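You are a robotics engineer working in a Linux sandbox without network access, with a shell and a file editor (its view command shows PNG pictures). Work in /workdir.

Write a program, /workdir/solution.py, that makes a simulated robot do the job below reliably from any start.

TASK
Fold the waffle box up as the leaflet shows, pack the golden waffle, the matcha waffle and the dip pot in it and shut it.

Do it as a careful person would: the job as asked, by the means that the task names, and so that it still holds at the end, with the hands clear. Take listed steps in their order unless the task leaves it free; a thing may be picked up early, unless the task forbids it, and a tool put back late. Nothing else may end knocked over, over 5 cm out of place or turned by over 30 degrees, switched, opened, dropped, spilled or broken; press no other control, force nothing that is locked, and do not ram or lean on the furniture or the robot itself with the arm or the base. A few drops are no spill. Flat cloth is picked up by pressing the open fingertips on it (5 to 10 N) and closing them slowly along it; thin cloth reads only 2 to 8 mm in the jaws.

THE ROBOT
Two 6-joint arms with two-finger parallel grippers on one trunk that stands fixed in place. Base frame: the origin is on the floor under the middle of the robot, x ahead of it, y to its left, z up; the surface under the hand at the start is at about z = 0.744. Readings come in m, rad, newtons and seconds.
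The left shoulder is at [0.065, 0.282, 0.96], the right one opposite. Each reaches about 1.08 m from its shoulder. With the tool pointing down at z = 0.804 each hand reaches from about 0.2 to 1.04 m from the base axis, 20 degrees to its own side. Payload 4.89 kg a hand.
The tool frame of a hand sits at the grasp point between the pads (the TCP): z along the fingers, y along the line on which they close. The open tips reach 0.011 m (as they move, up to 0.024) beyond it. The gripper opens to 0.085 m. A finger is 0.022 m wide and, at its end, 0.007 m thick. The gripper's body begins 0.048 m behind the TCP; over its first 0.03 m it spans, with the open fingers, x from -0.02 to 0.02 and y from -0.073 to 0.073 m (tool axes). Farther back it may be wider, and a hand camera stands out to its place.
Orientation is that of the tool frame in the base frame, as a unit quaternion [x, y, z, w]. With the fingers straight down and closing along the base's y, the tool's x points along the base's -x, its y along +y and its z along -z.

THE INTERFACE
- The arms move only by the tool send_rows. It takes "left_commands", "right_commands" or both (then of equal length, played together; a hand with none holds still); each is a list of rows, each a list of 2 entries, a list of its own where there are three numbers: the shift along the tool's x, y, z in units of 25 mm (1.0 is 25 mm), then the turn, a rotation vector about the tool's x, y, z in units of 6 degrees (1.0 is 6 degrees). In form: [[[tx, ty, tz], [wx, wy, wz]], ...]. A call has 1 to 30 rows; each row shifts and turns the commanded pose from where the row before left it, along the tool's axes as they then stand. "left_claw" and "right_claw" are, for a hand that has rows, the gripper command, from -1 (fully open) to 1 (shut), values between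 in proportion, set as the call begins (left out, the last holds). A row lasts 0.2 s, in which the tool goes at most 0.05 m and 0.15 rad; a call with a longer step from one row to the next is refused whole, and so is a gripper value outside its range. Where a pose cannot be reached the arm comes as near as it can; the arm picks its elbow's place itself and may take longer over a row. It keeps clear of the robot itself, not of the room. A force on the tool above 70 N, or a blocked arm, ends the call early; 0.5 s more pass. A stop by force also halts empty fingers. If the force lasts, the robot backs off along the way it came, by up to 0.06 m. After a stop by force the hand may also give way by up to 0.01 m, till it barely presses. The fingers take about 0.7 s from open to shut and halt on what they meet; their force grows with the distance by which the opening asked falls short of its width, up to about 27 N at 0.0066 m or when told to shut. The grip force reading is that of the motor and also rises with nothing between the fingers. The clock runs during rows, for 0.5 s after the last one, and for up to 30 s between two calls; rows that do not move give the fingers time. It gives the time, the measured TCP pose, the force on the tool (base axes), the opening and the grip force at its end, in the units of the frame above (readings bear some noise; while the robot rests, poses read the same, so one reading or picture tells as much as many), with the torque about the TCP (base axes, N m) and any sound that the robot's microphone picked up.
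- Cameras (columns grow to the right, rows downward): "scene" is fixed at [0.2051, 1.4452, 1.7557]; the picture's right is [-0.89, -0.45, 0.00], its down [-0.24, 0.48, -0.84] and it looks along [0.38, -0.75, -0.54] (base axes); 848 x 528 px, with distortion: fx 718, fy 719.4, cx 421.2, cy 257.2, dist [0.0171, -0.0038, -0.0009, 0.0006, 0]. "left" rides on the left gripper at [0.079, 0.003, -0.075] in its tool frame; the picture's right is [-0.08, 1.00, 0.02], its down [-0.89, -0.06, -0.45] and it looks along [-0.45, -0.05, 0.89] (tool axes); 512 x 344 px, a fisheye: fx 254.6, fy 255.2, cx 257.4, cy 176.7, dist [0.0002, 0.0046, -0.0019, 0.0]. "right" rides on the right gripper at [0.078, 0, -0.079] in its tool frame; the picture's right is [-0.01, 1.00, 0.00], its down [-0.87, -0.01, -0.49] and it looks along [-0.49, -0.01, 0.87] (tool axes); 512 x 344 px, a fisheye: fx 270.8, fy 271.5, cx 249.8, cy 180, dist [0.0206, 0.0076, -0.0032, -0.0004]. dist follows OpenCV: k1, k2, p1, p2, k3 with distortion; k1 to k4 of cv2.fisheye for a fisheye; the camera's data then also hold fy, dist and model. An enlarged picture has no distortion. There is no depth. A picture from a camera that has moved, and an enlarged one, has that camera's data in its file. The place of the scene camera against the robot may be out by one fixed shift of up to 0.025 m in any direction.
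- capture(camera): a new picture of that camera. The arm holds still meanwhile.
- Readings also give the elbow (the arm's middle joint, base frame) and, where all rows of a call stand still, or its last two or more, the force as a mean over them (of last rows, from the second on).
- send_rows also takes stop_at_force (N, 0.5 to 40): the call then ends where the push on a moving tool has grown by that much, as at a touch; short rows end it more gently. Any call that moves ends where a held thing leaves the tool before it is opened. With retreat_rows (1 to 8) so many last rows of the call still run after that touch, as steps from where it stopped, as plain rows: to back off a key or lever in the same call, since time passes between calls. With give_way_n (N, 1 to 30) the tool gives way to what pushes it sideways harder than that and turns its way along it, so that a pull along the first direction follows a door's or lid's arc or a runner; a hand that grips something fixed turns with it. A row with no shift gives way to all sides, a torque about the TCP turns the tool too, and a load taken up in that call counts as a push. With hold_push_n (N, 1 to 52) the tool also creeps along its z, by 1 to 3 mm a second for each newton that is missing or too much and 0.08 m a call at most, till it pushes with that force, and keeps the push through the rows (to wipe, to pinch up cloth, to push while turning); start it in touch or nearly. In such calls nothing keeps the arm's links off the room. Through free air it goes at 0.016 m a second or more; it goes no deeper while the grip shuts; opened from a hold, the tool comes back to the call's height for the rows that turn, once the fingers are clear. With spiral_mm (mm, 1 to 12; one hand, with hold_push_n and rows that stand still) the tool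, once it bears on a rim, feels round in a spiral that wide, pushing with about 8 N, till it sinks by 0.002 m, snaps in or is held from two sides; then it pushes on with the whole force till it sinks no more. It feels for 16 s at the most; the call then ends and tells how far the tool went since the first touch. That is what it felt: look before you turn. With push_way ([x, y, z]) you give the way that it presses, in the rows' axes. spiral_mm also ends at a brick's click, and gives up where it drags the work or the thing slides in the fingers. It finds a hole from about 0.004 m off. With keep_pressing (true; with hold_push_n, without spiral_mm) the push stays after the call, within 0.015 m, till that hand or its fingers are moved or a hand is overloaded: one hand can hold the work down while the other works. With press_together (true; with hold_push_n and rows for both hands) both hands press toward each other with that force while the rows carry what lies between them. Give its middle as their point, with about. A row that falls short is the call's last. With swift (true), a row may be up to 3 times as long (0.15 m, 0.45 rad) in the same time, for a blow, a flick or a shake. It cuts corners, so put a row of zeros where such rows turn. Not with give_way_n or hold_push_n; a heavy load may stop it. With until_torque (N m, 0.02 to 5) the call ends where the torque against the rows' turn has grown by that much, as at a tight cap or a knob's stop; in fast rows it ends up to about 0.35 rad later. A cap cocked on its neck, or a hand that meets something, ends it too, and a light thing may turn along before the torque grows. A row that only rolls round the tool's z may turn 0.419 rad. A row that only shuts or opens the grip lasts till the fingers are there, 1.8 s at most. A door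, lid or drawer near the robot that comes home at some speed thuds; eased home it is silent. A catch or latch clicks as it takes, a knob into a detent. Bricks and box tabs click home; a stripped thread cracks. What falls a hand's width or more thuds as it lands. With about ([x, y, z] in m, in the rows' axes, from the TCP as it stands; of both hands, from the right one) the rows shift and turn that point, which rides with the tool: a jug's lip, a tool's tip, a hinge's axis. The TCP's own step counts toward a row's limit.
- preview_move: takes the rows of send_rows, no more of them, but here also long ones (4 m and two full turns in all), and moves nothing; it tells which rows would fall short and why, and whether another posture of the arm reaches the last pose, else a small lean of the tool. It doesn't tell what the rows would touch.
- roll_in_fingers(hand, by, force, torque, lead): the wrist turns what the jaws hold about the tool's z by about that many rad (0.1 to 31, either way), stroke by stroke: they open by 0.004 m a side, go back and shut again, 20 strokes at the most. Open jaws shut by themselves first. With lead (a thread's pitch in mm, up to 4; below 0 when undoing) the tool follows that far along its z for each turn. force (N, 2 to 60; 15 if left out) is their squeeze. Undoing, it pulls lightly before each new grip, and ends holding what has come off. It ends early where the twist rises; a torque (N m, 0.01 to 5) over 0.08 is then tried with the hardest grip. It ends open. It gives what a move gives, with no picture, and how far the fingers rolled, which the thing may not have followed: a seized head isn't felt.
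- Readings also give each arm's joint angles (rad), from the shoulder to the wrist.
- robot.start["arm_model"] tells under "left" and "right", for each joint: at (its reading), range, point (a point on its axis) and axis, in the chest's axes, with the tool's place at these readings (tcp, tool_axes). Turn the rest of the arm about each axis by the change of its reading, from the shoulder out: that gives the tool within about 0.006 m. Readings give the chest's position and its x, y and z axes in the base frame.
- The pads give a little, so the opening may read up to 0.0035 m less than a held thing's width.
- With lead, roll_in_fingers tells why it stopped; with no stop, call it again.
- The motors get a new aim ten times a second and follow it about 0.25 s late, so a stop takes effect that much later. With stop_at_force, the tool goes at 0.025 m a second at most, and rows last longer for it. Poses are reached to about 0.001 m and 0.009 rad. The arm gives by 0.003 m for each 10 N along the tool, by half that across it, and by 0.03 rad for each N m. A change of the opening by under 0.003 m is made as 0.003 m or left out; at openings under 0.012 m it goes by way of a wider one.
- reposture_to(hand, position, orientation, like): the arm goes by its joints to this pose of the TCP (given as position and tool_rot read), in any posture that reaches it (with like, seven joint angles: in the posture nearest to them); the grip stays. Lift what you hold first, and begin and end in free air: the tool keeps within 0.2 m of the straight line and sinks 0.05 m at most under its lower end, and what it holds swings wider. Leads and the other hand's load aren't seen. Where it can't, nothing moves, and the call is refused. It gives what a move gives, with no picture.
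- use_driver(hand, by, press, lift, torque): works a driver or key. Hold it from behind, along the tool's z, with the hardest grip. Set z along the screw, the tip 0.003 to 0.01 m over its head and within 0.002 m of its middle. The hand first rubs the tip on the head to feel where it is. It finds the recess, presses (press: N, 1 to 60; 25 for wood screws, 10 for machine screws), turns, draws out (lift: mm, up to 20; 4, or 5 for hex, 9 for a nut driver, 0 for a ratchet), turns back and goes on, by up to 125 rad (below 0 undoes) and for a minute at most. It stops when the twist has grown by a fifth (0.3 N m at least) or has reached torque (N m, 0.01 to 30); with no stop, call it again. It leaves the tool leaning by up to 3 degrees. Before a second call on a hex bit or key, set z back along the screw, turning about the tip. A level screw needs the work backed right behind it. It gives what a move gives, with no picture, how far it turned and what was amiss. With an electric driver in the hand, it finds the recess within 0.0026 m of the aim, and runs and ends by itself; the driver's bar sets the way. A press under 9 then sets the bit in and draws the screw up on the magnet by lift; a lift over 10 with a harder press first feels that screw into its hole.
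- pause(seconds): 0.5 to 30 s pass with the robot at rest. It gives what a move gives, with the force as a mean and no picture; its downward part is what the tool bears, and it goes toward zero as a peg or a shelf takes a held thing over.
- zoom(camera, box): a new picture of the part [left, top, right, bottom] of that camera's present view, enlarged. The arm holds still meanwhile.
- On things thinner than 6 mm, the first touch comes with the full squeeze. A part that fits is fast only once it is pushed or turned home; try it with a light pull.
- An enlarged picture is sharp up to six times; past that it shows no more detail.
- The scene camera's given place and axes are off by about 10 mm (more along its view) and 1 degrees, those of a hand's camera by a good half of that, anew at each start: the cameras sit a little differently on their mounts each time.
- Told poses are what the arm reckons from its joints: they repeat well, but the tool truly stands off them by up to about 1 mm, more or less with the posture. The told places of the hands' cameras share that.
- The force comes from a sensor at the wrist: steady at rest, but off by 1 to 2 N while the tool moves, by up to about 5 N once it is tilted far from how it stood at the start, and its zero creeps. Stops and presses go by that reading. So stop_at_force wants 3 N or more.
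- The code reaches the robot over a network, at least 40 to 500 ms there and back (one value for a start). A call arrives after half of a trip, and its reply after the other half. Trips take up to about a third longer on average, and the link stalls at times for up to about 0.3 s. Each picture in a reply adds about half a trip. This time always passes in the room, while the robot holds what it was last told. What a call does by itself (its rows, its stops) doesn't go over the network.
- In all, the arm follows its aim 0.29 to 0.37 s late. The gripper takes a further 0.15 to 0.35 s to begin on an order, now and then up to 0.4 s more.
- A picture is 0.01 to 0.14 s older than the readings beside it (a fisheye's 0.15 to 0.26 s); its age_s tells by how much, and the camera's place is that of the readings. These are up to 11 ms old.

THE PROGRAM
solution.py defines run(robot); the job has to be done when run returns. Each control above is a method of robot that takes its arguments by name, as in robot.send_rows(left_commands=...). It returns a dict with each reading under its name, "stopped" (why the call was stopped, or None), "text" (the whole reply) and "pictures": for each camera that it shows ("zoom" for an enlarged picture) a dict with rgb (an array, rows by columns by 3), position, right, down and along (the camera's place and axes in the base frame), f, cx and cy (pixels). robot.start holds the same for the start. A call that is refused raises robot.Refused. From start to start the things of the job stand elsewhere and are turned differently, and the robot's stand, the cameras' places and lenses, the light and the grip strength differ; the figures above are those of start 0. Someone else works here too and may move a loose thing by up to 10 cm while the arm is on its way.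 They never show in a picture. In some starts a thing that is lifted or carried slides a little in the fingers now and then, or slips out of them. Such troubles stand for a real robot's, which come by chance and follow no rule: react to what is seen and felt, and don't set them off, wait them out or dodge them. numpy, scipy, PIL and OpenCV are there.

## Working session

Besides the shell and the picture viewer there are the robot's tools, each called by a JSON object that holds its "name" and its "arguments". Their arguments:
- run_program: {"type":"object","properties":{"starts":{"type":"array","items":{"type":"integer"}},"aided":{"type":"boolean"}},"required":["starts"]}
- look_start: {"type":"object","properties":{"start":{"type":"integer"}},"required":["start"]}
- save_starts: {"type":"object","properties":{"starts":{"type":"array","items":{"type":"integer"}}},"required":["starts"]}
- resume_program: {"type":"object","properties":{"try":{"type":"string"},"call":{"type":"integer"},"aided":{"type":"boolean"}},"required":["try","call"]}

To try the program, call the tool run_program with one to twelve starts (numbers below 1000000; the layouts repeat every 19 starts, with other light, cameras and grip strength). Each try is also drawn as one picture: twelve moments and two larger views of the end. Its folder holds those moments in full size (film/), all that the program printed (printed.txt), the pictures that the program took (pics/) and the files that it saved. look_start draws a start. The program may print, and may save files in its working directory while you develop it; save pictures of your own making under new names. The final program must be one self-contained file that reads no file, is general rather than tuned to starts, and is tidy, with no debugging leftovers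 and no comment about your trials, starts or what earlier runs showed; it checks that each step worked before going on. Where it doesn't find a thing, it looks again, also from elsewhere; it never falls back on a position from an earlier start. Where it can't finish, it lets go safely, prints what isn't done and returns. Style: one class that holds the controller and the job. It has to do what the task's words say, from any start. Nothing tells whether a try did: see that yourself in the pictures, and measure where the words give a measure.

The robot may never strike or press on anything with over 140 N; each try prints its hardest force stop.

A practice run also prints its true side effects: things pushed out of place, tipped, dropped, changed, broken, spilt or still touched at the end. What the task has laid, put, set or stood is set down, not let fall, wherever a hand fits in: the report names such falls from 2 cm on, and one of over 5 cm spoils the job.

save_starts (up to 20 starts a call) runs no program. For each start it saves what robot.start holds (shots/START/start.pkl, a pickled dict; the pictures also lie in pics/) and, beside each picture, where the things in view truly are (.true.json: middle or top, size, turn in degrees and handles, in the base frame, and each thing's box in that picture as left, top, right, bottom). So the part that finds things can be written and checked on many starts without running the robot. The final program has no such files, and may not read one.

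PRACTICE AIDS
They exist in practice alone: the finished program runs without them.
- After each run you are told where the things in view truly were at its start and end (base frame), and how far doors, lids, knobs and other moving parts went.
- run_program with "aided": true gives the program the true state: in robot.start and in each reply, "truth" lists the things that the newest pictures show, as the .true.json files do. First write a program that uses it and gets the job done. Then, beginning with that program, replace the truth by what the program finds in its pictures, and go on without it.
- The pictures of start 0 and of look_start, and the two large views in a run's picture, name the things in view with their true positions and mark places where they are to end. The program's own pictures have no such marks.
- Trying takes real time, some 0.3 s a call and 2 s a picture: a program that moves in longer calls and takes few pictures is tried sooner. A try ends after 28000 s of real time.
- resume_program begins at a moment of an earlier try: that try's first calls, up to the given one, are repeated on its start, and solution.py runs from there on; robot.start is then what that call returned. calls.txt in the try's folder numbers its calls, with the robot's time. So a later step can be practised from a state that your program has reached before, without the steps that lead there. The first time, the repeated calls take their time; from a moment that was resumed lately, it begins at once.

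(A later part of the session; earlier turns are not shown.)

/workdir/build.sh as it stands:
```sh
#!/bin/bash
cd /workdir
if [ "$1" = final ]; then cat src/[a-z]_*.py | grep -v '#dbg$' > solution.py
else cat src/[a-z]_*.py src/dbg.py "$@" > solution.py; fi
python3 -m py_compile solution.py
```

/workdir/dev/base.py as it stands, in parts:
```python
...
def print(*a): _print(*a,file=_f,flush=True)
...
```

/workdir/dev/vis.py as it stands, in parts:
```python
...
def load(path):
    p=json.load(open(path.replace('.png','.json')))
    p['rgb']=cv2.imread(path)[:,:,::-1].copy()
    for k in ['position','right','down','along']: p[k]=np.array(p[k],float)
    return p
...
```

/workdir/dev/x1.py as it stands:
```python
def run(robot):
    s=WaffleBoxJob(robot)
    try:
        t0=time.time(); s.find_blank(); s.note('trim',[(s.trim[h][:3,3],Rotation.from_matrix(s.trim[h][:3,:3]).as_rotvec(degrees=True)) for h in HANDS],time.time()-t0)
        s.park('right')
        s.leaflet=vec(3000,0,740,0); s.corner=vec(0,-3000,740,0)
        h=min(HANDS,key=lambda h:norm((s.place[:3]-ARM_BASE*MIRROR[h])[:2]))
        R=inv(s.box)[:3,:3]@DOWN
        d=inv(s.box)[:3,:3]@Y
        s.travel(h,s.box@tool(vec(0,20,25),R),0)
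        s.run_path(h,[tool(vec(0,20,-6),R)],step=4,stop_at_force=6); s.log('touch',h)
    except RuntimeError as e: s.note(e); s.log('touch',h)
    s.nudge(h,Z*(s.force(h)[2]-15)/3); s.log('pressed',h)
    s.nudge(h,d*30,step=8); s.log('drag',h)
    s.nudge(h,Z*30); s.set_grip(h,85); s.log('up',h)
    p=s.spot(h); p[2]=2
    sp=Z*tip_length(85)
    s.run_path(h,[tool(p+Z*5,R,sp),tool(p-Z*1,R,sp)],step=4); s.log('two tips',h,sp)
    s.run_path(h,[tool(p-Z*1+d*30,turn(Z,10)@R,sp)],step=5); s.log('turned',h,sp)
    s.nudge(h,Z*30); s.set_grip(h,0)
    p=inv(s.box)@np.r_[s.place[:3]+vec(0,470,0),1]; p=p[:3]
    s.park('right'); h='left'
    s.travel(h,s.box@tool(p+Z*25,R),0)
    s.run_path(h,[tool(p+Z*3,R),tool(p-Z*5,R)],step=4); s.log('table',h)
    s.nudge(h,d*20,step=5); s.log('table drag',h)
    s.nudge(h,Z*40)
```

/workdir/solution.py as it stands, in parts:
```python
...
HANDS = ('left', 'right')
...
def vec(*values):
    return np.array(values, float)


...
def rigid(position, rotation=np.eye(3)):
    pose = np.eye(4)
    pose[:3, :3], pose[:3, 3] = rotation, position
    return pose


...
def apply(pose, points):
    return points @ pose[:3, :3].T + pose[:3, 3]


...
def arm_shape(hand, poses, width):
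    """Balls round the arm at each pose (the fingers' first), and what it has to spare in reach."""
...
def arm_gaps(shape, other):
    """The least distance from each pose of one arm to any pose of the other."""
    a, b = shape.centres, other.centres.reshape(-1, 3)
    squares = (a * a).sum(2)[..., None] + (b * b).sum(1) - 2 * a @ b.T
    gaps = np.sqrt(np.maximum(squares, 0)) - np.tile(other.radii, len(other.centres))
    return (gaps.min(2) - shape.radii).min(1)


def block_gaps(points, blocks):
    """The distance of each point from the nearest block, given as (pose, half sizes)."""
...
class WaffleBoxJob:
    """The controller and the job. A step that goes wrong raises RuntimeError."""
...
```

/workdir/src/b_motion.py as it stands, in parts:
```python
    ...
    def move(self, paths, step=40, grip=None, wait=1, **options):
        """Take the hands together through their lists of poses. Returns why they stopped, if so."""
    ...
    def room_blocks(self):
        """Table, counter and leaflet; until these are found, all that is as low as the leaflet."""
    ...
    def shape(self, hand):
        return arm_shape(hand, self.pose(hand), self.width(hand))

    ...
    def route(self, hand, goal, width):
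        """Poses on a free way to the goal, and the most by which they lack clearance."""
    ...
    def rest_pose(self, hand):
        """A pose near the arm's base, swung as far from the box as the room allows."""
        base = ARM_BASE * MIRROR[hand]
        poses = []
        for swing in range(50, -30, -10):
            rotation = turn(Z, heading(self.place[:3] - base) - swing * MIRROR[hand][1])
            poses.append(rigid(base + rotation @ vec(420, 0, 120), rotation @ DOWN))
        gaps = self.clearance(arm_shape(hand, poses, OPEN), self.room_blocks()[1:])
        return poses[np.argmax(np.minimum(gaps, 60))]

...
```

{"name": "run_program", "arguments": {"starts": [1,3,7,13,17,18], "aided": true}}

```text
start 1: the program crashed; ended at 6 s after 4 calls; force stops 1, the hardest at 88 N; side effects: none; picture: runs/040_start1/film.png
truly, at the start (base frame, m): waffle box middle [0.839, 0.011, 0.742], turned 169.0 degrees; golden waffle middle [0.869, -0.385, 0.75], turned -44.0 degrees; waffle box inside top [0.839, 0.009, 0.744], turned 169.0 degrees; matcha waffle middle [0.648, -0.347, 0.75], turned 113.0 degrees; dip pot middle [0.958, -0.382, 0.753], turned 70.0 degrees; waffle box lid flap middle [0.782, -0.278, 0.742], turned to 0.0 degrees (shut 90.0, open 0.0); waffle box right lid wing middle [0.695, -0.169, 0.742], turned to 0.0 degrees (shut 90.0, open 0.0); waffle box right side middle [0.723, 0.034, 0.742], turned to -0.0 degrees (shut 90.0, open 0.0); waffle box lid middle [0.8, -0.186, 0.742], turned to 0.0 degrees (shut 90.0, open 0.0); waffle box right back ear middle [0.704, -0.067, 0.742], turned to 0.0 degrees (shut 90.0, open 0.0); waffle box right front ear middle [0.743, 0.134, 0.742], turned to -0.0 degrees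 (shut 90.0, open 0.0); waffle box left lid wing middle [0.905, -0.21, 0.742], turned to 0.0 degrees (shut 90.0, open 0.0)
truly, at the end (base frame, m): waffle box middle [0.839, 0.011, 0.742], turned 169.0 degrees; golden waffle middle [0.869, -0.385, 0.75], turned -44.0 degrees; waffle box inside top [0.839, 0.009, 0.744], turned 169.0 degrees; matcha waffle middle [0.648, -0.347, 0.75], turned 113.0 degrees; dip pot middle [0.958, -0.382, 0.753], turned 70.0 degrees; waffle box right side middle [0.723, 0.034, 0.742], turned to -0.0 degrees (shut 90.0, open 0.0); waffle box right back ear middle [0.704, -0.067, 0.742], turned to 0.0 degrees (shut 90.0, open 0.0); waffle box right front ear middle [0.743, 0.134, 0.742], turned to -0.0 degrees (shut 90.0, open 0.0); waffle box right lid wing middle [0.695, -0.169, 0.742], turned to 0.0 degrees (shut 90.0, open 0.0)
truly, parts that move: waffle box lid flap turns from 90 (shut) to 0 (open) degrees: 0 at the start, 0 to 0 on the way, 0 at the end; waffle box right lid wing turns from 90 (shut) to 0 (open) degrees: 0 at the start, 0 to 0 on the way, 0 at the end; waffle box right side turns from 90 (shut) to 0 (open) degrees: -0 at the start, -0 to -0 on the way, -0 at the end; waffle box lid turns from 90 (shut) to 0 (open) degrees: 0 at the start, 0 to 0 on the way, 0 at the end; waffle box right back ear turns from 90 (shut) to 0 (open) degrees: 0 at the start, 0 to 0 on the way, 0 at the end; waffle box right front ear turns from 90 (shut) to 0 (open) degrees: -0 at the start, -0 to -0 on the way, -0 at the end; waffle box left lid wing turns from 90 (shut) to 0 (open) degrees: 0 at the start, 0 to 0 on the way, 0 at the end
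Traceback (most recent call last):
  File "solution.py", line 646, in run
    t0=time.time(); s.find_blank(); s.note('trim',[(s.trim[h][:3,3],Rotation.from_matrix(s.trim[h][:3,:3]).as_rotvec(degrees=True)) for h in HANDS],time.time()-t0)
                    ~~~~~~~~~~~~^^
  File "solution.py", line 606, in find_blank
    self.park(OTHER[hand])
    ~~~~~~~~~^^^^^^^^^^^^^
  File "solution.py", line 419, in park
    self.travel(hand, goal)
    ~~~~~~~~~~~^^^^^^^^^^^^
  File "solution.py", line 399, in travel
    raise RuntimeError(f'the {hand} arm stopped: {stopped}')
RuntimeError: the right arm stopped: stopped in row 7 (right hand): the force on the tool passed its limit at 88 N (the readings are from after the stop); the commanded pose is now the measured one

During handling of the above exception, another exception occurred:

Traceback (most recent call last):
  File "solution.py", line 654, in run
    except RuntimeError as e: s.note(e); s.log('touch',h)
                                                       ^
UnboundLocalError: cannot access local variable 'h' where it is not associated with a value

start 3: the program crashed; ended at 6 s after 4 calls; force stops 1, the hardest at 90 N; side effects: none; picture: runs/040_start3/film.png
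truly, at the start (base frame, m): waffle box middle [0.778, -0.195, 0.75], turned -24.0 degrees; golden waffle middle [0.896, -0.475, 0.758], turned 78.0 degrees; waffle box inside top [0.778, -0.194, 0.751], turned -24.0 degrees; matcha waffle middle [0.69, -0.541, 0.758], turned 29.0 degrees; dip pot middle [0.605, -0.415, 0.76], turned 6.0 degrees; waffle box left side middle [0.67, -0.146, 0.75], turned to -0.0 degrees (shut 90.0, open 0.0); waffle box left back ear middle [0.713, -0.053, 0.75], turned to 0.0 degrees (shut 90.0, open 0.0); waffle box left front ear middle [0.628, -0.24, 0.75], turned to -0.0 degrees (shut 90.0, open 0.0); waffle box left lid wing middle [0.765, 0.035, 0.75], turned to 0.0 degrees (shut 90.0, open 0.0); waffle box inner wall middle [0.71, -0.343, 0.75], turned to -0.0 degrees (shut 90.0, open 0.0); waffle box back wall middle [0.82, -0.101, 0.75], turned to -0.0 degrees (shut 90.0, open 0.0); waffle box front wall middle [0.735, -0.289, 0.75], turned to -0.0 degrees (shut 90.0, open 0.0); waffle box wall top middle [0.723, -0.316, 0.75], turned to -0.0 degrees (shut 90.0, open 0.0)
truly, at the end (base frame, m): waffle box middle [0.778, -0.195, 0.75], turned -24.0 degrees; golden waffle middle [0.896, -0.475, 0.758], turned 78.0 degrees; waffle box inside top [0.778, -0.194, 0.751], turned -24.0 degrees; matcha waffle middle [0.69, -0.541, 0.758], turned 29.0 degrees; dip pot middle [0.605, -0.415, 0.76], turned 6.0 degrees; waffle box left side middle [0.67, -0.146, 0.75], turned to -0.0 degrees (shut 90.0, open 0.0); waffle box left back ear middle [0.713, -0.053, 0.75], turned to 0.0 degrees (shut 90.0, open 0.0); waffle box left front ear middle [0.628, -0.24, 0.75], turned to -0.0 degrees (shut 90.0, open 0.0); waffle box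 left lid wing middle [0.765, 0.035, 0.75], turned to 0.0 degrees (shut 90.0, open 0.0)
truly, parts that move: waffle box left side turns from 90 (shut) to 0 (open) degrees: -0 at the start, -0 to -0 on the way, -0 at the end; waffle box left back ear turns from 90 (shut) to 0 (open) degrees: 0 at the start, 0 to 0 on the way, 0 at the end; waffle box left front ear turns from 90 (shut) to 0 (open) degrees: -0 at the start, -0 to -0 on the way, -0 at the end; waffle box left lid wing turns from 90 (shut) to 0 (open) degrees: 0 at the start, 0 to 0 on the way, 0 at the end; waffle box inner wall turns from 90 (shut) to 0 (open) degrees: -0 at the start, -0 to -0 on the way, -0 at the end; waffle box back wall turns from 90 (shut) to 0 (open) degrees: -0 at the start, -0 to -0 on the way, -0 at the end; waffle box front wall turns from 90 (shut) to 0 (open) degrees: -0 at the start, -0 to -0 on the way, -0 at the end; waffle box wall top turns from 90 (shut) to 0 (open) degrees: -0 at the start, -0 to -0 on the way, -0 at the end
Traceback (most recent call last):
  File "solution.py", line 646, in run
    t0=time.time(); s.find_blank(); s.note('trim',[(s.trim[h][:3,3],Rotation.from_matrix(s.trim[h][:3,:3]).as_rotvec(degrees=True)) for h in HANDS],time.time()-t0)
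                    ~~~~~~~~~~~~^^
  File "solution.py", line 606, in find_blank
    self.park(OTHER[hand])
    ~~~~~~~~~^^^^^^^^^^^^^
  File "solution.py", line 419, in park
    self.travel(hand, goal)
    ~~~~~~~~~~~^^^^^^^^^^^^
  File "solution.py", line 399, in travel
    raise RuntimeError(f'the {hand} arm stopped: {stopped}')
RuntimeError: the right arm stopped: stopped in row 6 (right hand): the force on the tool passed its limit at 90 N (the readings are from after the stop); the commanded pose is now the measured one

During handling of the above exception, another exception occurred:

Traceback (most recent call last):
  File "solution.py", line 654, in run
    except RuntimeError as e: s.note(e); s.log('touch',h)
                                                       ^
UnboundLocalError: cannot access local variable 'h' where it is not associated with a value

start 7: the program crashed; ended at 4 s after 3 calls; force stops 0; side effects: none; picture: runs/040_start7/film.png
truly, at the start (base frame, m): waffle box middle [0.702, 0.353, 0.734], turned 53.0 degrees; golden waffle middle [0.917, 0.234, 0.742], turned 174.0 degrees; waffle box inside top [0.7, 0.354, 0.736], turned 53.0 degrees; matcha waffle middle [0.884, 0.067, 0.742], turned 32.0 degrees; dip pot middle [0.964, 0.033, 0.744], turned -9.0 degrees; waffle box back wall middle [0.62, 0.416, 0.734], turned to -0.0 degrees (shut 90.0, open 0.0); waffle box lid middle [0.542, 0.475, 0.734], turned to 0.0 degrees (shut 90.0, open 0.0); waffle box left lid wing middle [0.474, 0.392, 0.734], turned to 0.0 degrees (shut 90.0, open 0.0); waffle box left back ear middle [0.549, 0.321, 0.734], turned to 0.0 degrees (shut 90.0, open 0.0); waffle box right lid wing middle [0.604, 0.562, 0.734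], turned to 0.0 degrees (shut 90.0, open 0.0); waffle box lid flap middle [0.467, 0.532, 0.734], turned to 0.0 degrees (shut 90.0, open 0.0); waffle box right back ear middle [0.692, 0.509, 0.734], turned to 0.0 degrees (shut 90.0, open 0.0); waffle box left side middle [0.63, 0.259, 0.734], turned to 0.0 degrees (shut 90.0, open 0.0); waffle box right side middle [0.773, 0.447, 0.734], turned to -0.0 degrees (shut 90.0, open 0.0); waffle box front wall middle [0.784, 0.29, 0.734], turned to -0.0 degrees (shut 90.0, open 0.0); waffle box left front ear middle [0.712, 0.197, 0.734], turned to -0.0 degrees (shut 90.0, open 0.0)
truly, at the end (base frame, m): waffle box middle [0.702, 0.353, 0.734], turned 53.0 degrees; golden waffle middle [0.917, 0.234, 0.742], turned 174.0 degrees; waffle box inside top [0.7, 0.354, 0.736], turned 53.0 degrees; matcha waffle middle [0.884, 0.067, 0.742], turned 32.0 degrees; dip pot middle [0.964, 0.033, 0.744], turned -9.0 degrees; waffle box back wall middle [0.62, 0.416, 0.734], turned to -0.0 degrees (shut 90.0, open 0.0); waffle box lid middle [0.542, 0.475, 0.734], turned to 0.0 degrees (shut 90.0, open 0.0); waffle box left lid wing middle [0.474, 0.392, 0.734], turned to 0.0 degrees (shut 90.0, open 0.0); waffle box left back ear middle [0.549, 0.321, 0.734], turned to 0.0 degrees (shut 90.0, open 0.0); waffle box right lid wing middle [0.604, 0.562, 0.734], turned to 0.0 degrees (shut 90.0, open 0.0); waffle box lid flap middle [0.467, 0.532, 0.734], turned to 0.0 degrees (shut 90.0, open 0.0); waffle box right back ear middle [0.692, 0.509, 0.734], turned to 0.0 degrees (shut 90.0, open 0.0); waffle box left side middle [0.63, 0.259, 0.734], turned to 0.0 degrees (shut 90.0, open 0.0); waffle box right side middle [0.773,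 0.447, 0.734], turned to -0.0 degrees (shut 90.0, open 0.0); waffle box front wall middle [0.784, 0.29, 0.734], turned to -0.0 degrees (shut 90.0, open 0.0); waffle box left front ear middle [0.712, 0.197, 0.734], turned to -0.0 degrees (shut 90.0, open 0.0)
truly, parts that move: waffle box back wall turns from 90 (shut) to 0 (open) degrees: -0 at the start, -0 to -0 on the way, -0 at the end; waffle box lid turns from 90 (shut) to 0 (open) degrees: 0 at the start, 0 to 0 on the way, 0 at the end; waffle box left lid wing turns from 90 (shut) to 0 (open) degrees: 0 at the start, 0 to 0 on the way, 0 at the end; waffle box left back ear turns from 90 (shut) to 0 (open) degrees: 0 at the start, 0 to 0 on the way, 0 at the end; waffle box right lid wing turns from 90 (shut) to 0 (open) degrees: 0 at the start, 0 to 0 on the way, 0 at the end; waffle box lid flap turns from 90 (shut) to 0 (open) degrees: 0 at the start, 0 to 0 on the way, 0 at the end; waffle box right back ear turns from 90 (shut) to 0 (open) degrees: 0 at the start, 0 to 0 on the way, 0 at the end; waffle box left side turns from 90 (shut) to 0 (open) degrees: 0 at the start, 0 to 0 on the way, 0 at the end
Traceback (most recent call last):
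  File "solution.py", line 646, in run
    t0=time.time(); s.find_blank(); s.note('trim',[(s.trim[h][:3,3],Rotation.from_matrix(s.trim[h][:3,:3]).as_rotvec(degrees=True)) for h in HANDS],time.time()-t0)
                    ~~~~~~~~~~~~^^
  File "solution.py", line 606, in find_blank
    self.park(OTHER[hand])
    ~~~~~~~~~^^^^^^^^^^^^^
  File "solution.py", line 419, in park
    self.travel(hand, goal)
    ~~~~~~~~~~~^^^^^^^^^^^^
  File "solution.py", line 396, in travel
    raise RuntimeError(f'the {hand} arm has no free way')
RuntimeError: the right arm has no free way

During handling of the above exception, another exception occurred:

Traceback (most recent call last):
  File "solution.py", line 654, in run
    except RuntimeError as e: s.note(e); s.log('touch',h)
                                                       ^
UnboundLocalError: cannot access local variable 'h' where it is not associated with a value

start 13: the program crashed; ended at 7 s after 4 calls; force stops 1, the hardest at 73 N; side effects: none; picture: runs/040_start13/film.png
truly, at the start (base frame, m): waffle box middle [0.849, -0.061, 0.75], turned 157.0 degrees; golden waffle middle [0.76, -0.608, 0.759], turned -118.0 degrees; waffle box inside top [0.848, -0.062, 0.752], turned 157.0 degrees; matcha waffle middle [0.646, -0.463, 0.759], turned -84.0 degrees; dip pot middle [0.882, -0.585, 0.761], turned 22.0 degrees; waffle box right back ear middle [0.7, -0.11, 0.75], turned to 0.0 degrees (shut 90.0, open 0.0); waffle box right side middle [0.74, -0.015, 0.75], turned to 0.0 degrees (shut 90.0, open 0.0); waffle box right front ear middle [0.78, 0.079, 0.75], turned to -0.0 degrees (shut 90.0, open 0.0); waffle box right lid wing middle [0.671, -0.208, 0.75], turned to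 0.0 degrees (shut 90.0, open 0.0); waffle box back wall middle [0.809, -0.156, 0.75], turned to -0.0 degrees (shut 90.0, open 0.0); waffle box lid flap middle [0.735, -0.333, 0.75], turned to 0.0 degrees (shut 90.0, open 0.0); waffle box lid middle [0.771, -0.246, 0.75], turned to 0.0 degrees (shut 90.0, open 0.0); waffle box front wall middle [0.889, 0.035, 0.75], turned to -0.0 degrees (shut 90.0, open 0.0); waffle box wall top middle [0.9, 0.062, 0.75], turned to -0.0 degrees (shut 90.0, open 0.0); waffle box inner wall middle [0.912, 0.089, 0.75], turned to -0.0 degrees (shut 90.0, open 0.0)
truly, at the end (base frame, m): waffle box middle [0.849, -0.061, 0.75], turned 157.0 degrees; golden waffle middle [0.76, -0.608, 0.759], turned -118.0 degrees; waffle box inside top [0.848, -0.062, 0.752], turned 157.0 degrees; matcha waffle middle [0.646, -0.463, 0.759], turned -84.0 degrees; dip pot middle [0.882, -0.585, 0.761], turned 22.0 degrees; waffle box right back ear middle [0.7, -0.11, 0.75], turned to 0.0 degrees (shut 90.0, open 0.0); waffle box right side middle [0.74, -0.015, 0.75], turned to 0.0 degrees (shut 90.0, open 0.0); waffle box right front ear middle [0.78, 0.079, 0.75], turned to -0.0 degrees (shut 90.0, open 0.0); waffle box right lid wing middle [0.671, -0.208, 0.75], turned to 0.0 degrees (shut 90.0, open 0.0); waffle box back wall middle [0.809, -0.156, 0.75], turned to -0.0 degrees (shut 90.0, open 0.0)
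truly, parts that move: waffle box right back ear turns from 90 (shut) to 0 (open) degrees: 0 at the start, 0 to 0 on the way, 0 at the end; waffle box right side turns from 90 (shut) to 0 (open) degrees: 0 at the start, 0 to 0 on the way, 0 at the end; waffle box right front ear turns from 90 (shut) to 0 (open) degrees: -0 at the start, -0 to -0 on the way, -0 at the end; waffle box right lid wing turns from 90 (shut) to 0 (open) degrees: 0 at the start, 0 to 0 on the way, 0 at the end; waffle box back wall turns from 90 (shut) to 0 (open) degrees: -0 at the start, -0 to -0 on the way, -0 at the end; waffle box lid flap turns from 90 (shut) to 0 (open) degrees: 0 at the start, 0 to 0 on the way, 0 at the end; waffle box lid turns from 90 (shut) to 0 (open) degrees: 0 at the start, 0 to 0 on the way, 0 at the end; waffle box front wall turns from 90 (shut) to 0 (open) degrees: -0 at the start, -0 to -0 on the way, -0 at the end
Traceback (most recent call last):
  File "solution.py", line 646, in run
    t0=time.time(); s.find_blank(); s.note('trim',[(s.trim[h][:3,3],Rotation.from_matrix(s.trim[h][:3,:3]).as_rotvec(degrees=True)) for h in HANDS],time.time()-t0)
                    ~~~~~~~~~~~~^^
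  File "solution.py", line 606, in find_blank
    self.park(OTHER[hand])
    ~~~~~~~~~^^^^^^^^^^^^^
  File "solution.py", line 419, in park
    self.travel(hand, goal)
    ~~~~~~~~~~~^^^^^^^^^^^^
  File "solution.py", line 399, in travel
    raise RuntimeError(f'the {hand} arm stopped: {stopped}')
RuntimeError: the right arm stopped: stopped in row 9 (right hand): the force on the tool passed its limit at 73 N (the readings are from after the stop); the commanded pose is now the measured one

During handling of the above exception, another exception occurred:

Traceback (most recent call last):
  File "solution.py", line 654, in run
    except RuntimeError as e: s.note(e); s.log('touch',h)
                                                       ^
UnboundLocalError: cannot access local variable 'h' where it is not associated with a value

start 17: the program crashed; ended at 7 s after 4 calls; force stops 1, the hardest at 107 N; side effects: none; picture: runs/040_start17/film.png
truly, at the start (base frame, m): waffle box middle [0.827, 0.318, 0.74], turned 36.0 degrees; golden waffle middle [0.791, -0.139, 0.749], turned -7.0 degrees; waffle box inside top [0.826, 0.32, 0.742], turned 36.0 degrees; matcha waffle middle [1.053, -0.097, 0.749], turned 169.0 degrees; dip pot middle [0.762, 0.021, 0.75], turned 114.0 degrees; waffle box left lid wing middle [0.621, 0.423, 0.74], turned to 0.0 degrees (shut 90.0, open 0.0); waffle box left back ear middle [0.672, 0.333, 0.74], turned to 0.0 degrees (shut 90.0, open 0.0); waffle box lid middle [0.71, 0.482, 0.74], turned to 0.0 degrees (shut 90.0, open 0.0); waffle box lid flap middle [0.656, 0.558, 0.74], turned to 0.0 degrees (shut 90.0, open 0.0); waffle box left side middle [0.731, 0.25, 0.74], turned to -0.0 degrees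 (shut 90.0, open 0.0); waffle box back wall middle [0.767, 0.403, 0.74], turned to -0.0 degrees (shut 90.0, open 0.0); waffle box left front ear middle [0.791, 0.166, 0.74], turned to -0.0 degrees (shut 90.0, open 0.0); waffle box right lid wing middle [0.796, 0.547, 0.74], turned to 0.0 degrees (shut 90.0, open 0.0)
truly, at the end (base frame, m): waffle box middle [0.827, 0.318, 0.74], turned 36.0 degrees; golden waffle middle [0.791, -0.139, 0.749], turned -7.0 degrees; waffle box inside top [0.826, 0.32, 0.742], turned 36.0 degrees; matcha waffle middle [1.053, -0.097, 0.749], turned 169.0 degrees; dip pot middle [0.762, 0.021, 0.75], turned 114.0 degrees; waffle box left lid wing middle [0.621, 0.423, 0.74], turned to 0.0 degrees (shut 90.0, open 0.0); waffle box left back ear middle [0.672, 0.333, 0.74], turned to 0.0 degrees (shut 90.0, open 0.0); waffle box lid middle [0.71, 0.482, 0.74], turned to 0.0 degrees (shut 90.0, open 0.0); waffle box lid flap middle [0.656, 0.558, 0.74], turned to 0.0 degrees (shut 90.0, open 0.0); waffle box left side middle [0.731, 0.25, 0.74], turned to -0.0 degrees (shut 90.0, open 0.0); waffle box back wall middle [0.767, 0.403, 0.74], turned to -0.0 degrees (shut 90.0, open 0.0)
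truly, parts that move: waffle box left lid wing turns from 90 (shut) to 0 (open) degrees: 0 at the start, 0 to 0 on the way, 0 at the end; waffle box left back ear turns from 90 (shut) to 0 (open) degrees: 0 at the start, 0 to 0 on the way, 0 at the end; waffle box lid turns from 90 (shut) to 0 (open) degrees: 0 at the start, 0 to 0 on the way, 0 at the end; waffle box lid flap turns from 90 (shut) to 0 (open) degrees: 0 at the start, 0 to 0 on the way, 0 at the end; waffle box left side turns from 90 (shut) to 0 (open) degrees: -0 at the start, -0 to -0 on the way, -0 at the end; waffle box back wall turns from 90 (shut) to 0 (open) degrees: -0 at the start, -0 to -0 on the way, -0 at the end; waffle box left front ear turns from 90 (shut) to 0 (open) degrees: -0 at the start, -0 to -0 on the way, -0 at the end; waffle box right lid wing turns from 90 (shut) to 0 (open) degrees: 0 at the start, 0 to 0 on the way, 0 at the end
Traceback (most recent call last):
  File "solution.py", line 646, in run
    t0=time.time(); s.find_blank(); s.note('trim',[(s.trim[h][:3,3],Rotation.from_matrix(s.trim[h][:3,:3]).as_rotvec(degrees=True)) for h in HANDS],time.time()-t0)
                    ~~~~~~~~~~~~^^
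  File "solution.py", line 606, in find_blank
    self.park(OTHER[hand])
    ~~~~~~~~~^^^^^^^^^^^^^
  File "solution.py", line 419, in park
    self.travel(hand, goal)
    ~~~~~~~~~~~^^^^^^^^^^^^
  File "solution.py", line 399, in travel
    raise RuntimeError(f'the {hand} arm stopped: {stopped}')
RuntimeError: the right arm stopped: stopped in row 7 (right hand): the force on the tool passed its limit at 107 N (the readings are from after the stop); the commanded pose is now the measured one

During handling of the above exception, another exception occurred:

Traceback (most recent call last):
  File "solution.py", line 654, in run
    except RuntimeError as e: s.note(e); s.log('touch',h)
                                                       ^
UnboundLocalError: cannot access local variable 'h' where it is not associated with a value

start 18: the program crashed; ended at 4 s after 3 calls; force stops 0; side effects: none; picture: runs/040_start18/film.png
truly, at the start (base frame, m): waffle box middle [0.754, 0.427, 0.743], turned 77.0 degrees; golden waffle middle [0.831, 0.11, 0.751], turned -168.0 degrees; waffle box inside top [0.752, 0.427, 0.745], turned 77.0 degrees; matcha waffle middle [1.087, 0.278, 0.751], turned 82.0 degrees; dip pot middle [0.724, 0.191, 0.753], turned 62.0 degrees; waffle box lid middle [0.557, 0.471, 0.743], turned to 0.0 degrees (shut 90.0, open 0.0); waffle box back wall middle [0.653, 0.45, 0.743], turned to -0.0 degrees (shut 90.0, open 0.0); waffle box right lid wing middle [0.578, 0.577, 0.743], turned to 0.0 degrees (shut 90.0, open 0.0); waffle box right back ear middle [0.68, 0.565, 0.743], turned to 0.0 degrees (shut 90.0, open 0.0); waffle box lid flap middle [0.466, 0.492, 0.743], turned to 0.0 degrees (shut 90.0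, open 0.0); waffle box left lid wing middle [0.531, 0.367, 0.743], turned to 0.0 degrees (shut 90.0, open 0.0); waffle box left back ear middle [0.628, 0.334, 0.743], turned to 0.0 degrees (shut 90.0, open 0.0); waffle box right side middle [0.78, 0.542, 0.743], turned to -0.0 degrees (shut 90.0, open 0.0); waffle box left side middle [0.728, 0.312, 0.743], turned to -0.0 degrees (shut 90.0, open 0.0); waffle box front wall middle [0.854, 0.404, 0.743], turned to -0.0 degrees (shut 90.0, open 0.0); waffle box right front ear middle [0.88, 0.519, 0.743], turned to -0.0 degrees (shut 90.0, open 0.0)
truly, at the end (base frame, m): waffle box middle [0.754, 0.427, 0.743], turned 77.0 degrees; golden waffle middle [0.831, 0.11, 0.751], turned -168.0 degrees; waffle box inside top [0.752, 0.427, 0.745], turned 77.0 degrees; matcha waffle middle [1.087, 0.278, 0.751], turned 82.0 degrees; dip pot middle [0.724, 0.191, 0.753], turned 62.0 degrees; waffle box lid middle [0.557, 0.471, 0.743], turned to 0.0 degrees (shut 90.0, open 0.0); waffle box back wall middle [0.653, 0.45, 0.743], turned to -0.0 degrees (shut 90.0, open 0.0); waffle box right lid wing middle [0.578, 0.577, 0.743], turned to 0.0 degrees (shut 90.0, open 0.0); waffle box right back ear middle [0.68, 0.565, 0.743], turned to 0.0 degrees (shut 90.0, open 0.0); waffle box lid flap middle [0.466, 0.492, 0.743], turned to 0.0 degrees (shut 90.0, open 0.0); waffle box left lid wing middle [0.531, 0.367, 0.743], turned to 0.0 degrees (shut 90.0, open 0.0); waffle box left back ear middle [0.628, 0.334, 0.743], turned to 0.0 degrees (shut 90.0, open 0.0); waffle box right side middle [0.78, 0.542, 0.743], turned to -0.0 degrees (shut 90.0, open 0.0); waffle box left side middle [0.728, 0.312, 0.743], turned to -0.0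 degrees (shut 90.0, open 0.0); waffle box front wall middle [0.854, 0.404, 0.743], turned to -0.0 degrees (shut 90.0, open 0.0); waffle box right front ear middle [0.88, 0.519, 0.743], turned to -0.0 degrees (shut 90.0, open 0.0)
truly, parts that move: waffle box lid turns from 90 (shut) to 0 (open) degrees: 0 at the start, 0 to 0 on the way, 0 at the end; waffle box back wall turns from 90 (shut) to 0 (open) degrees: -0 at the start, -0 to -0 on the way, -0 at the end; waffle box right lid wing turns from 90 (shut) to 0 (open) degrees: 0 at the start, 0 to 0 on the way, 0 at the end; waffle box right back ear turns from 90 (shut) to 0 (open) degrees: 0 at the start, 0 to 0 on the way, 0 at the end; waffle box lid flap turns from 90 (shut) to 0 (open) degrees: 0 at the start, 0 to 0 on the way, 0 at the end; waffle box left lid wing turns from 90 (shut) to 0 (open) degrees: 0 at the start, 0 to 0 on the way, 0 at the end; waffle box left back ear turns from 90 (shut) to 0 (open) degrees: 0 at the start, 0 to 0 on the way, 0 at the end; waffle box right side turns from 90 (shut) to 0 (open) degrees: -0 at the start, -0 to -0 on the way, -0 at the end
Traceback (most recent call last):
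  File "solution.py", line 646, in run
    t0=time.time(); s.find_blank(); s.note('trim',[(s.trim[h][:3,3],Rotation.from_matrix(s.trim[h][:3,:3]).as_rotvec(degrees=True)) for h in HANDS],time.time()-t0)
                    ~~~~~~~~~~~~^^
  File "solution.py", line 606, in find_blank
    self.park(OTHER[hand])
    ~~~~~~~~~^^^^^^^^^^^^^
  File "solution.py", line 419, in park
    self.travel(hand, goal)
    ~~~~~~~~~~~^^^^^^^^^^^^
  File "solution.py", line 396, in travel
    raise RuntimeError(f'the {hand} arm has no free way')
RuntimeError: the right arm has no free way

During handling of the above exception, another exception occurred:

Traceback (most recent call last):
  File "solution.py", line 654, in run
    except RuntimeError as e: s.note(e); s.log('touch',h)
                                                       ^
UnboundLocalError: cannot access local variable 'h' where it is not associated with a value
```

```bash
cd /workdir; for d in runs/040*; do echo $d; grep -v ' view ' $d/log.txt | cut -c1-200; done
```

```text
runs/040_start1
0 spot_blank (np.float32(0.6302199), array([838.,   6., 744., 168.]))
4 travel right 8 lack 6.0
6 >> ['stopped in row 7 (right hand): the force on the tool passed its limit at 88 N (the readings are from after the stop); the commanded pose is now the me']
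6 the right arm stopped: stopped in row 7 (right hand): the force on the tool passed its limit at 88 N (the readings are from after the stop); the commanded pose is now the measured one
runs/040_start13
0 spot_blank (np.float32(0.586949), array([858., -66., 744., 156.]))
4 travel right 5 lack 4.0
7 >> ['stopped in row 9 (right hand): the force on the tool passed its limit at 73 N (the readings are from after the stop); the commanded pose is now the me']
7 the right arm stopped: stopped in row 9 (right hand): the force on the tool passed its limit at 73 N (the readings are from after the stop); the commanded pose is now the measured one
runs/040_start17
0 spot_blank (np.float32(0.51293427), array([818., 318., 744.,  36.]))
4 travel right 10 lack 8.0
7 >> ['stopped in row 7 (right hand): the force on the tool passed its limit at 107 N (the readings are from after the stop); the commanded pose is now the m']
7 the right arm stopped: stopped in row 7 (right hand): the force on the tool passed its limit at 107 N (the readings are from after the stop); the commanded pose is now the measured one
runs/040_start18
0 spot_blank (np.float32(0.68170285), array([746., 426., 744.,  75.]))
4 travel right 13 lack 12.0
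4 the right arm has no free way
runs/040_start3
0 spot_blank (np.float32(0.53144187), array([ 790., -202.,  744.,  336.]))
4 travel right 9 lack 8.0
6 >> ['stopped in row 6 (right hand): the force on the tool passed its limit at 90 N (the readings are from after the stop); the commanded pose is now the me']
6 the right arm stopped: stopped in row 6 (right hand): the force on the tool passed its limit at 90 N (the readings are from after the stop); the commanded pose is now the measured one
runs/040_start7
0 spot_blank (np.float32(0.6154903), array([698., 354., 744.,  51.]))
4 travel right 13 lack 12.0
4 the right arm has no free way
```

```bash
cd /workdir && ls runs/040_start1/film | tail -3; python3 - <<'EOF'
import cv2,glob,numpy as np
ims=[cv2.resize(cv2.imread(f),(600,375)) for i in (1,17) for f in sorted(glob.glob(f'runs/040_start{i}/film/*.png'))[-2:]]
cv2.imwrite('tmp/m0.png',np.vstack([np.hstack(ims[:2]),np.hstack(ims[2:])]))
EOF
```

```text
09_6s.png
10_6s.png
11_6s.png
```

View /workdir/tmp/m0.png

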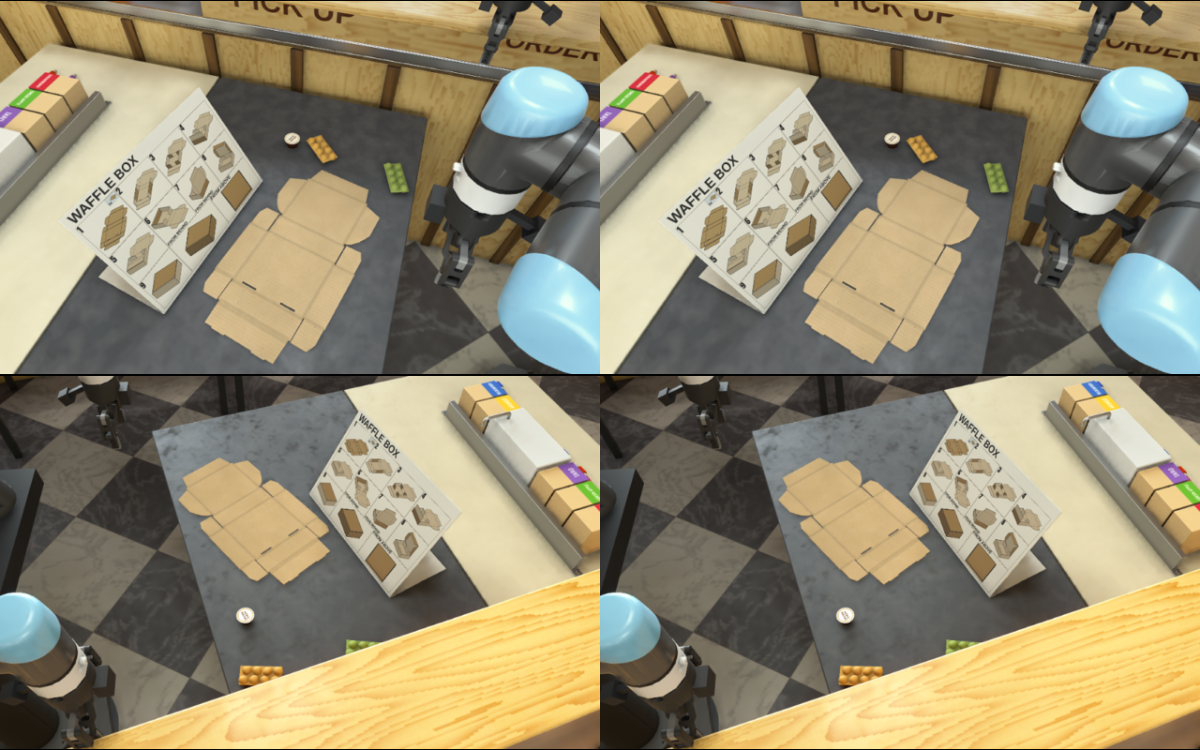

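```bash
cd /workdir
python3 - <<'EOF'
s=open('src/b_motion.py').read()
s=s.replace("""        for swing in range(50, -30, -10):
""","""        for swing in range(50 if hand == 'left' or self.corner is not None else 0, -30, -10):
""")
open('src/b_motion.py','w').write(s)
s=open('src/dbg.py').read()
s+='''
def run(robot):
    s = WaffleBoxJob(robot)
    try: trial(s)
    except Exception: s.note(traceback.format_exc()[-900:])
'''
open('src/dbg.py','w').write(s)
s=open('dev/x1.py').read().replace("def run(robot):\n    s=WaffleBoxJob(robot)\n","def trial(s):\n")
open('dev/x1.py','w').write(s)
EOF
./build.sh dev/x1.py; cat > tmp/dryrobot.py <<'EOF'
import os,sys,pickle,json,time,types
os.chdir('/workdir/tmp'); exec(open('/workdir/solution.py').read())
class Dry:
    def __init__(s,i):
        s.start=pickle.load(open(f'/workdir/shots/{i}/start.pkl','rb'))
        T={}
        for c in ['scene','left','right']:
            for t in json.load(open(f'/workdir/shots/{i}/pics/000_{c}.true.json'))['things']: T[t['name']]=t
        s.start['truth']=list(T.values()); s.r=dict(s.start); s.r['text']=''; s.r['stopped']=None; s.calls=0
    def send_rows(s,**k):
        r=dict(s.r); s.calls+=1
        for h in HANDS:
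            if h+'_commands' in k:
                p=np.array(r[h+'_position']); R=Rotation.from_quat(r[h+'_tool_rot'])
                for t,w in k[h+'_commands']:
                    assert norm(t)<=2 and norm(w)*6<=8.59
                    p=p+R.apply(t)*.025; R=R*Rotation.from_rotvec(np.radians(6)*np.array(w))
                r[h+'_position']=p; r[h+'_tool_rot']=R.as_quat(); n=len(k[h+'_commands'])
                if h+'_claw' in k: r[h+'_gripper_width']=(1-k[h+'_claw'])*.0425
        r['time_s']+=n*.2+.8; s.r=r; return r
    def pause(s,seconds): s.r['time_s']+=seconds; return s.r
    def capture(s,**k): return s.start
EOF
cat > tmp/t2.py <<'EOF'
exec(open('/workdir/tmp/dryrobot.py').read())
s=WaffleBoxJob(Dry(7)); s.note=print
s.place=vec(698,354,744,51)
s.move({hand: [rigid(Z * max(0, 1080 - aim[2, 3])) @ aim] for hand, aim in s.aim.items()})
P,l=s.route('right',s.rest_pose('right'),85)
sh=arm_shape('right',P,85); print(sh.spare,arm_gaps(sh,s.shape('left')),(block_gaps(sh.centres,s.room_blocks())-sh.radii)[0])
EOF
python3 tmp/t2.py
```

```text
[184.8 210.2 234.7 258.3 280.9 302.3 287.6 268.9 268.9] [308.2 319.3 335.5 356.2 354.8 336.8 323.4 314.8 314.8] [  57.5   71.5   85.5   57.5   71.5   85.5   97.5  116.   134.5   97.5  116.   134.5  123.7  123.7  163.7  146.7  144.7  162.7  164.7  151.7  186.7  213.5  240.2  267.   293.7  272.7  272.7  272.7
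  272.7  272.7  272.7  272.7  272.7  272.7  272.7  272.7  271.7  276.3  280.8  285.4  290.   294.5  299.1  303.7  308.2  312.8  317.3  300.3  242.1  183.9  125.6   67.4    9.2  -49.  -107.3]
```

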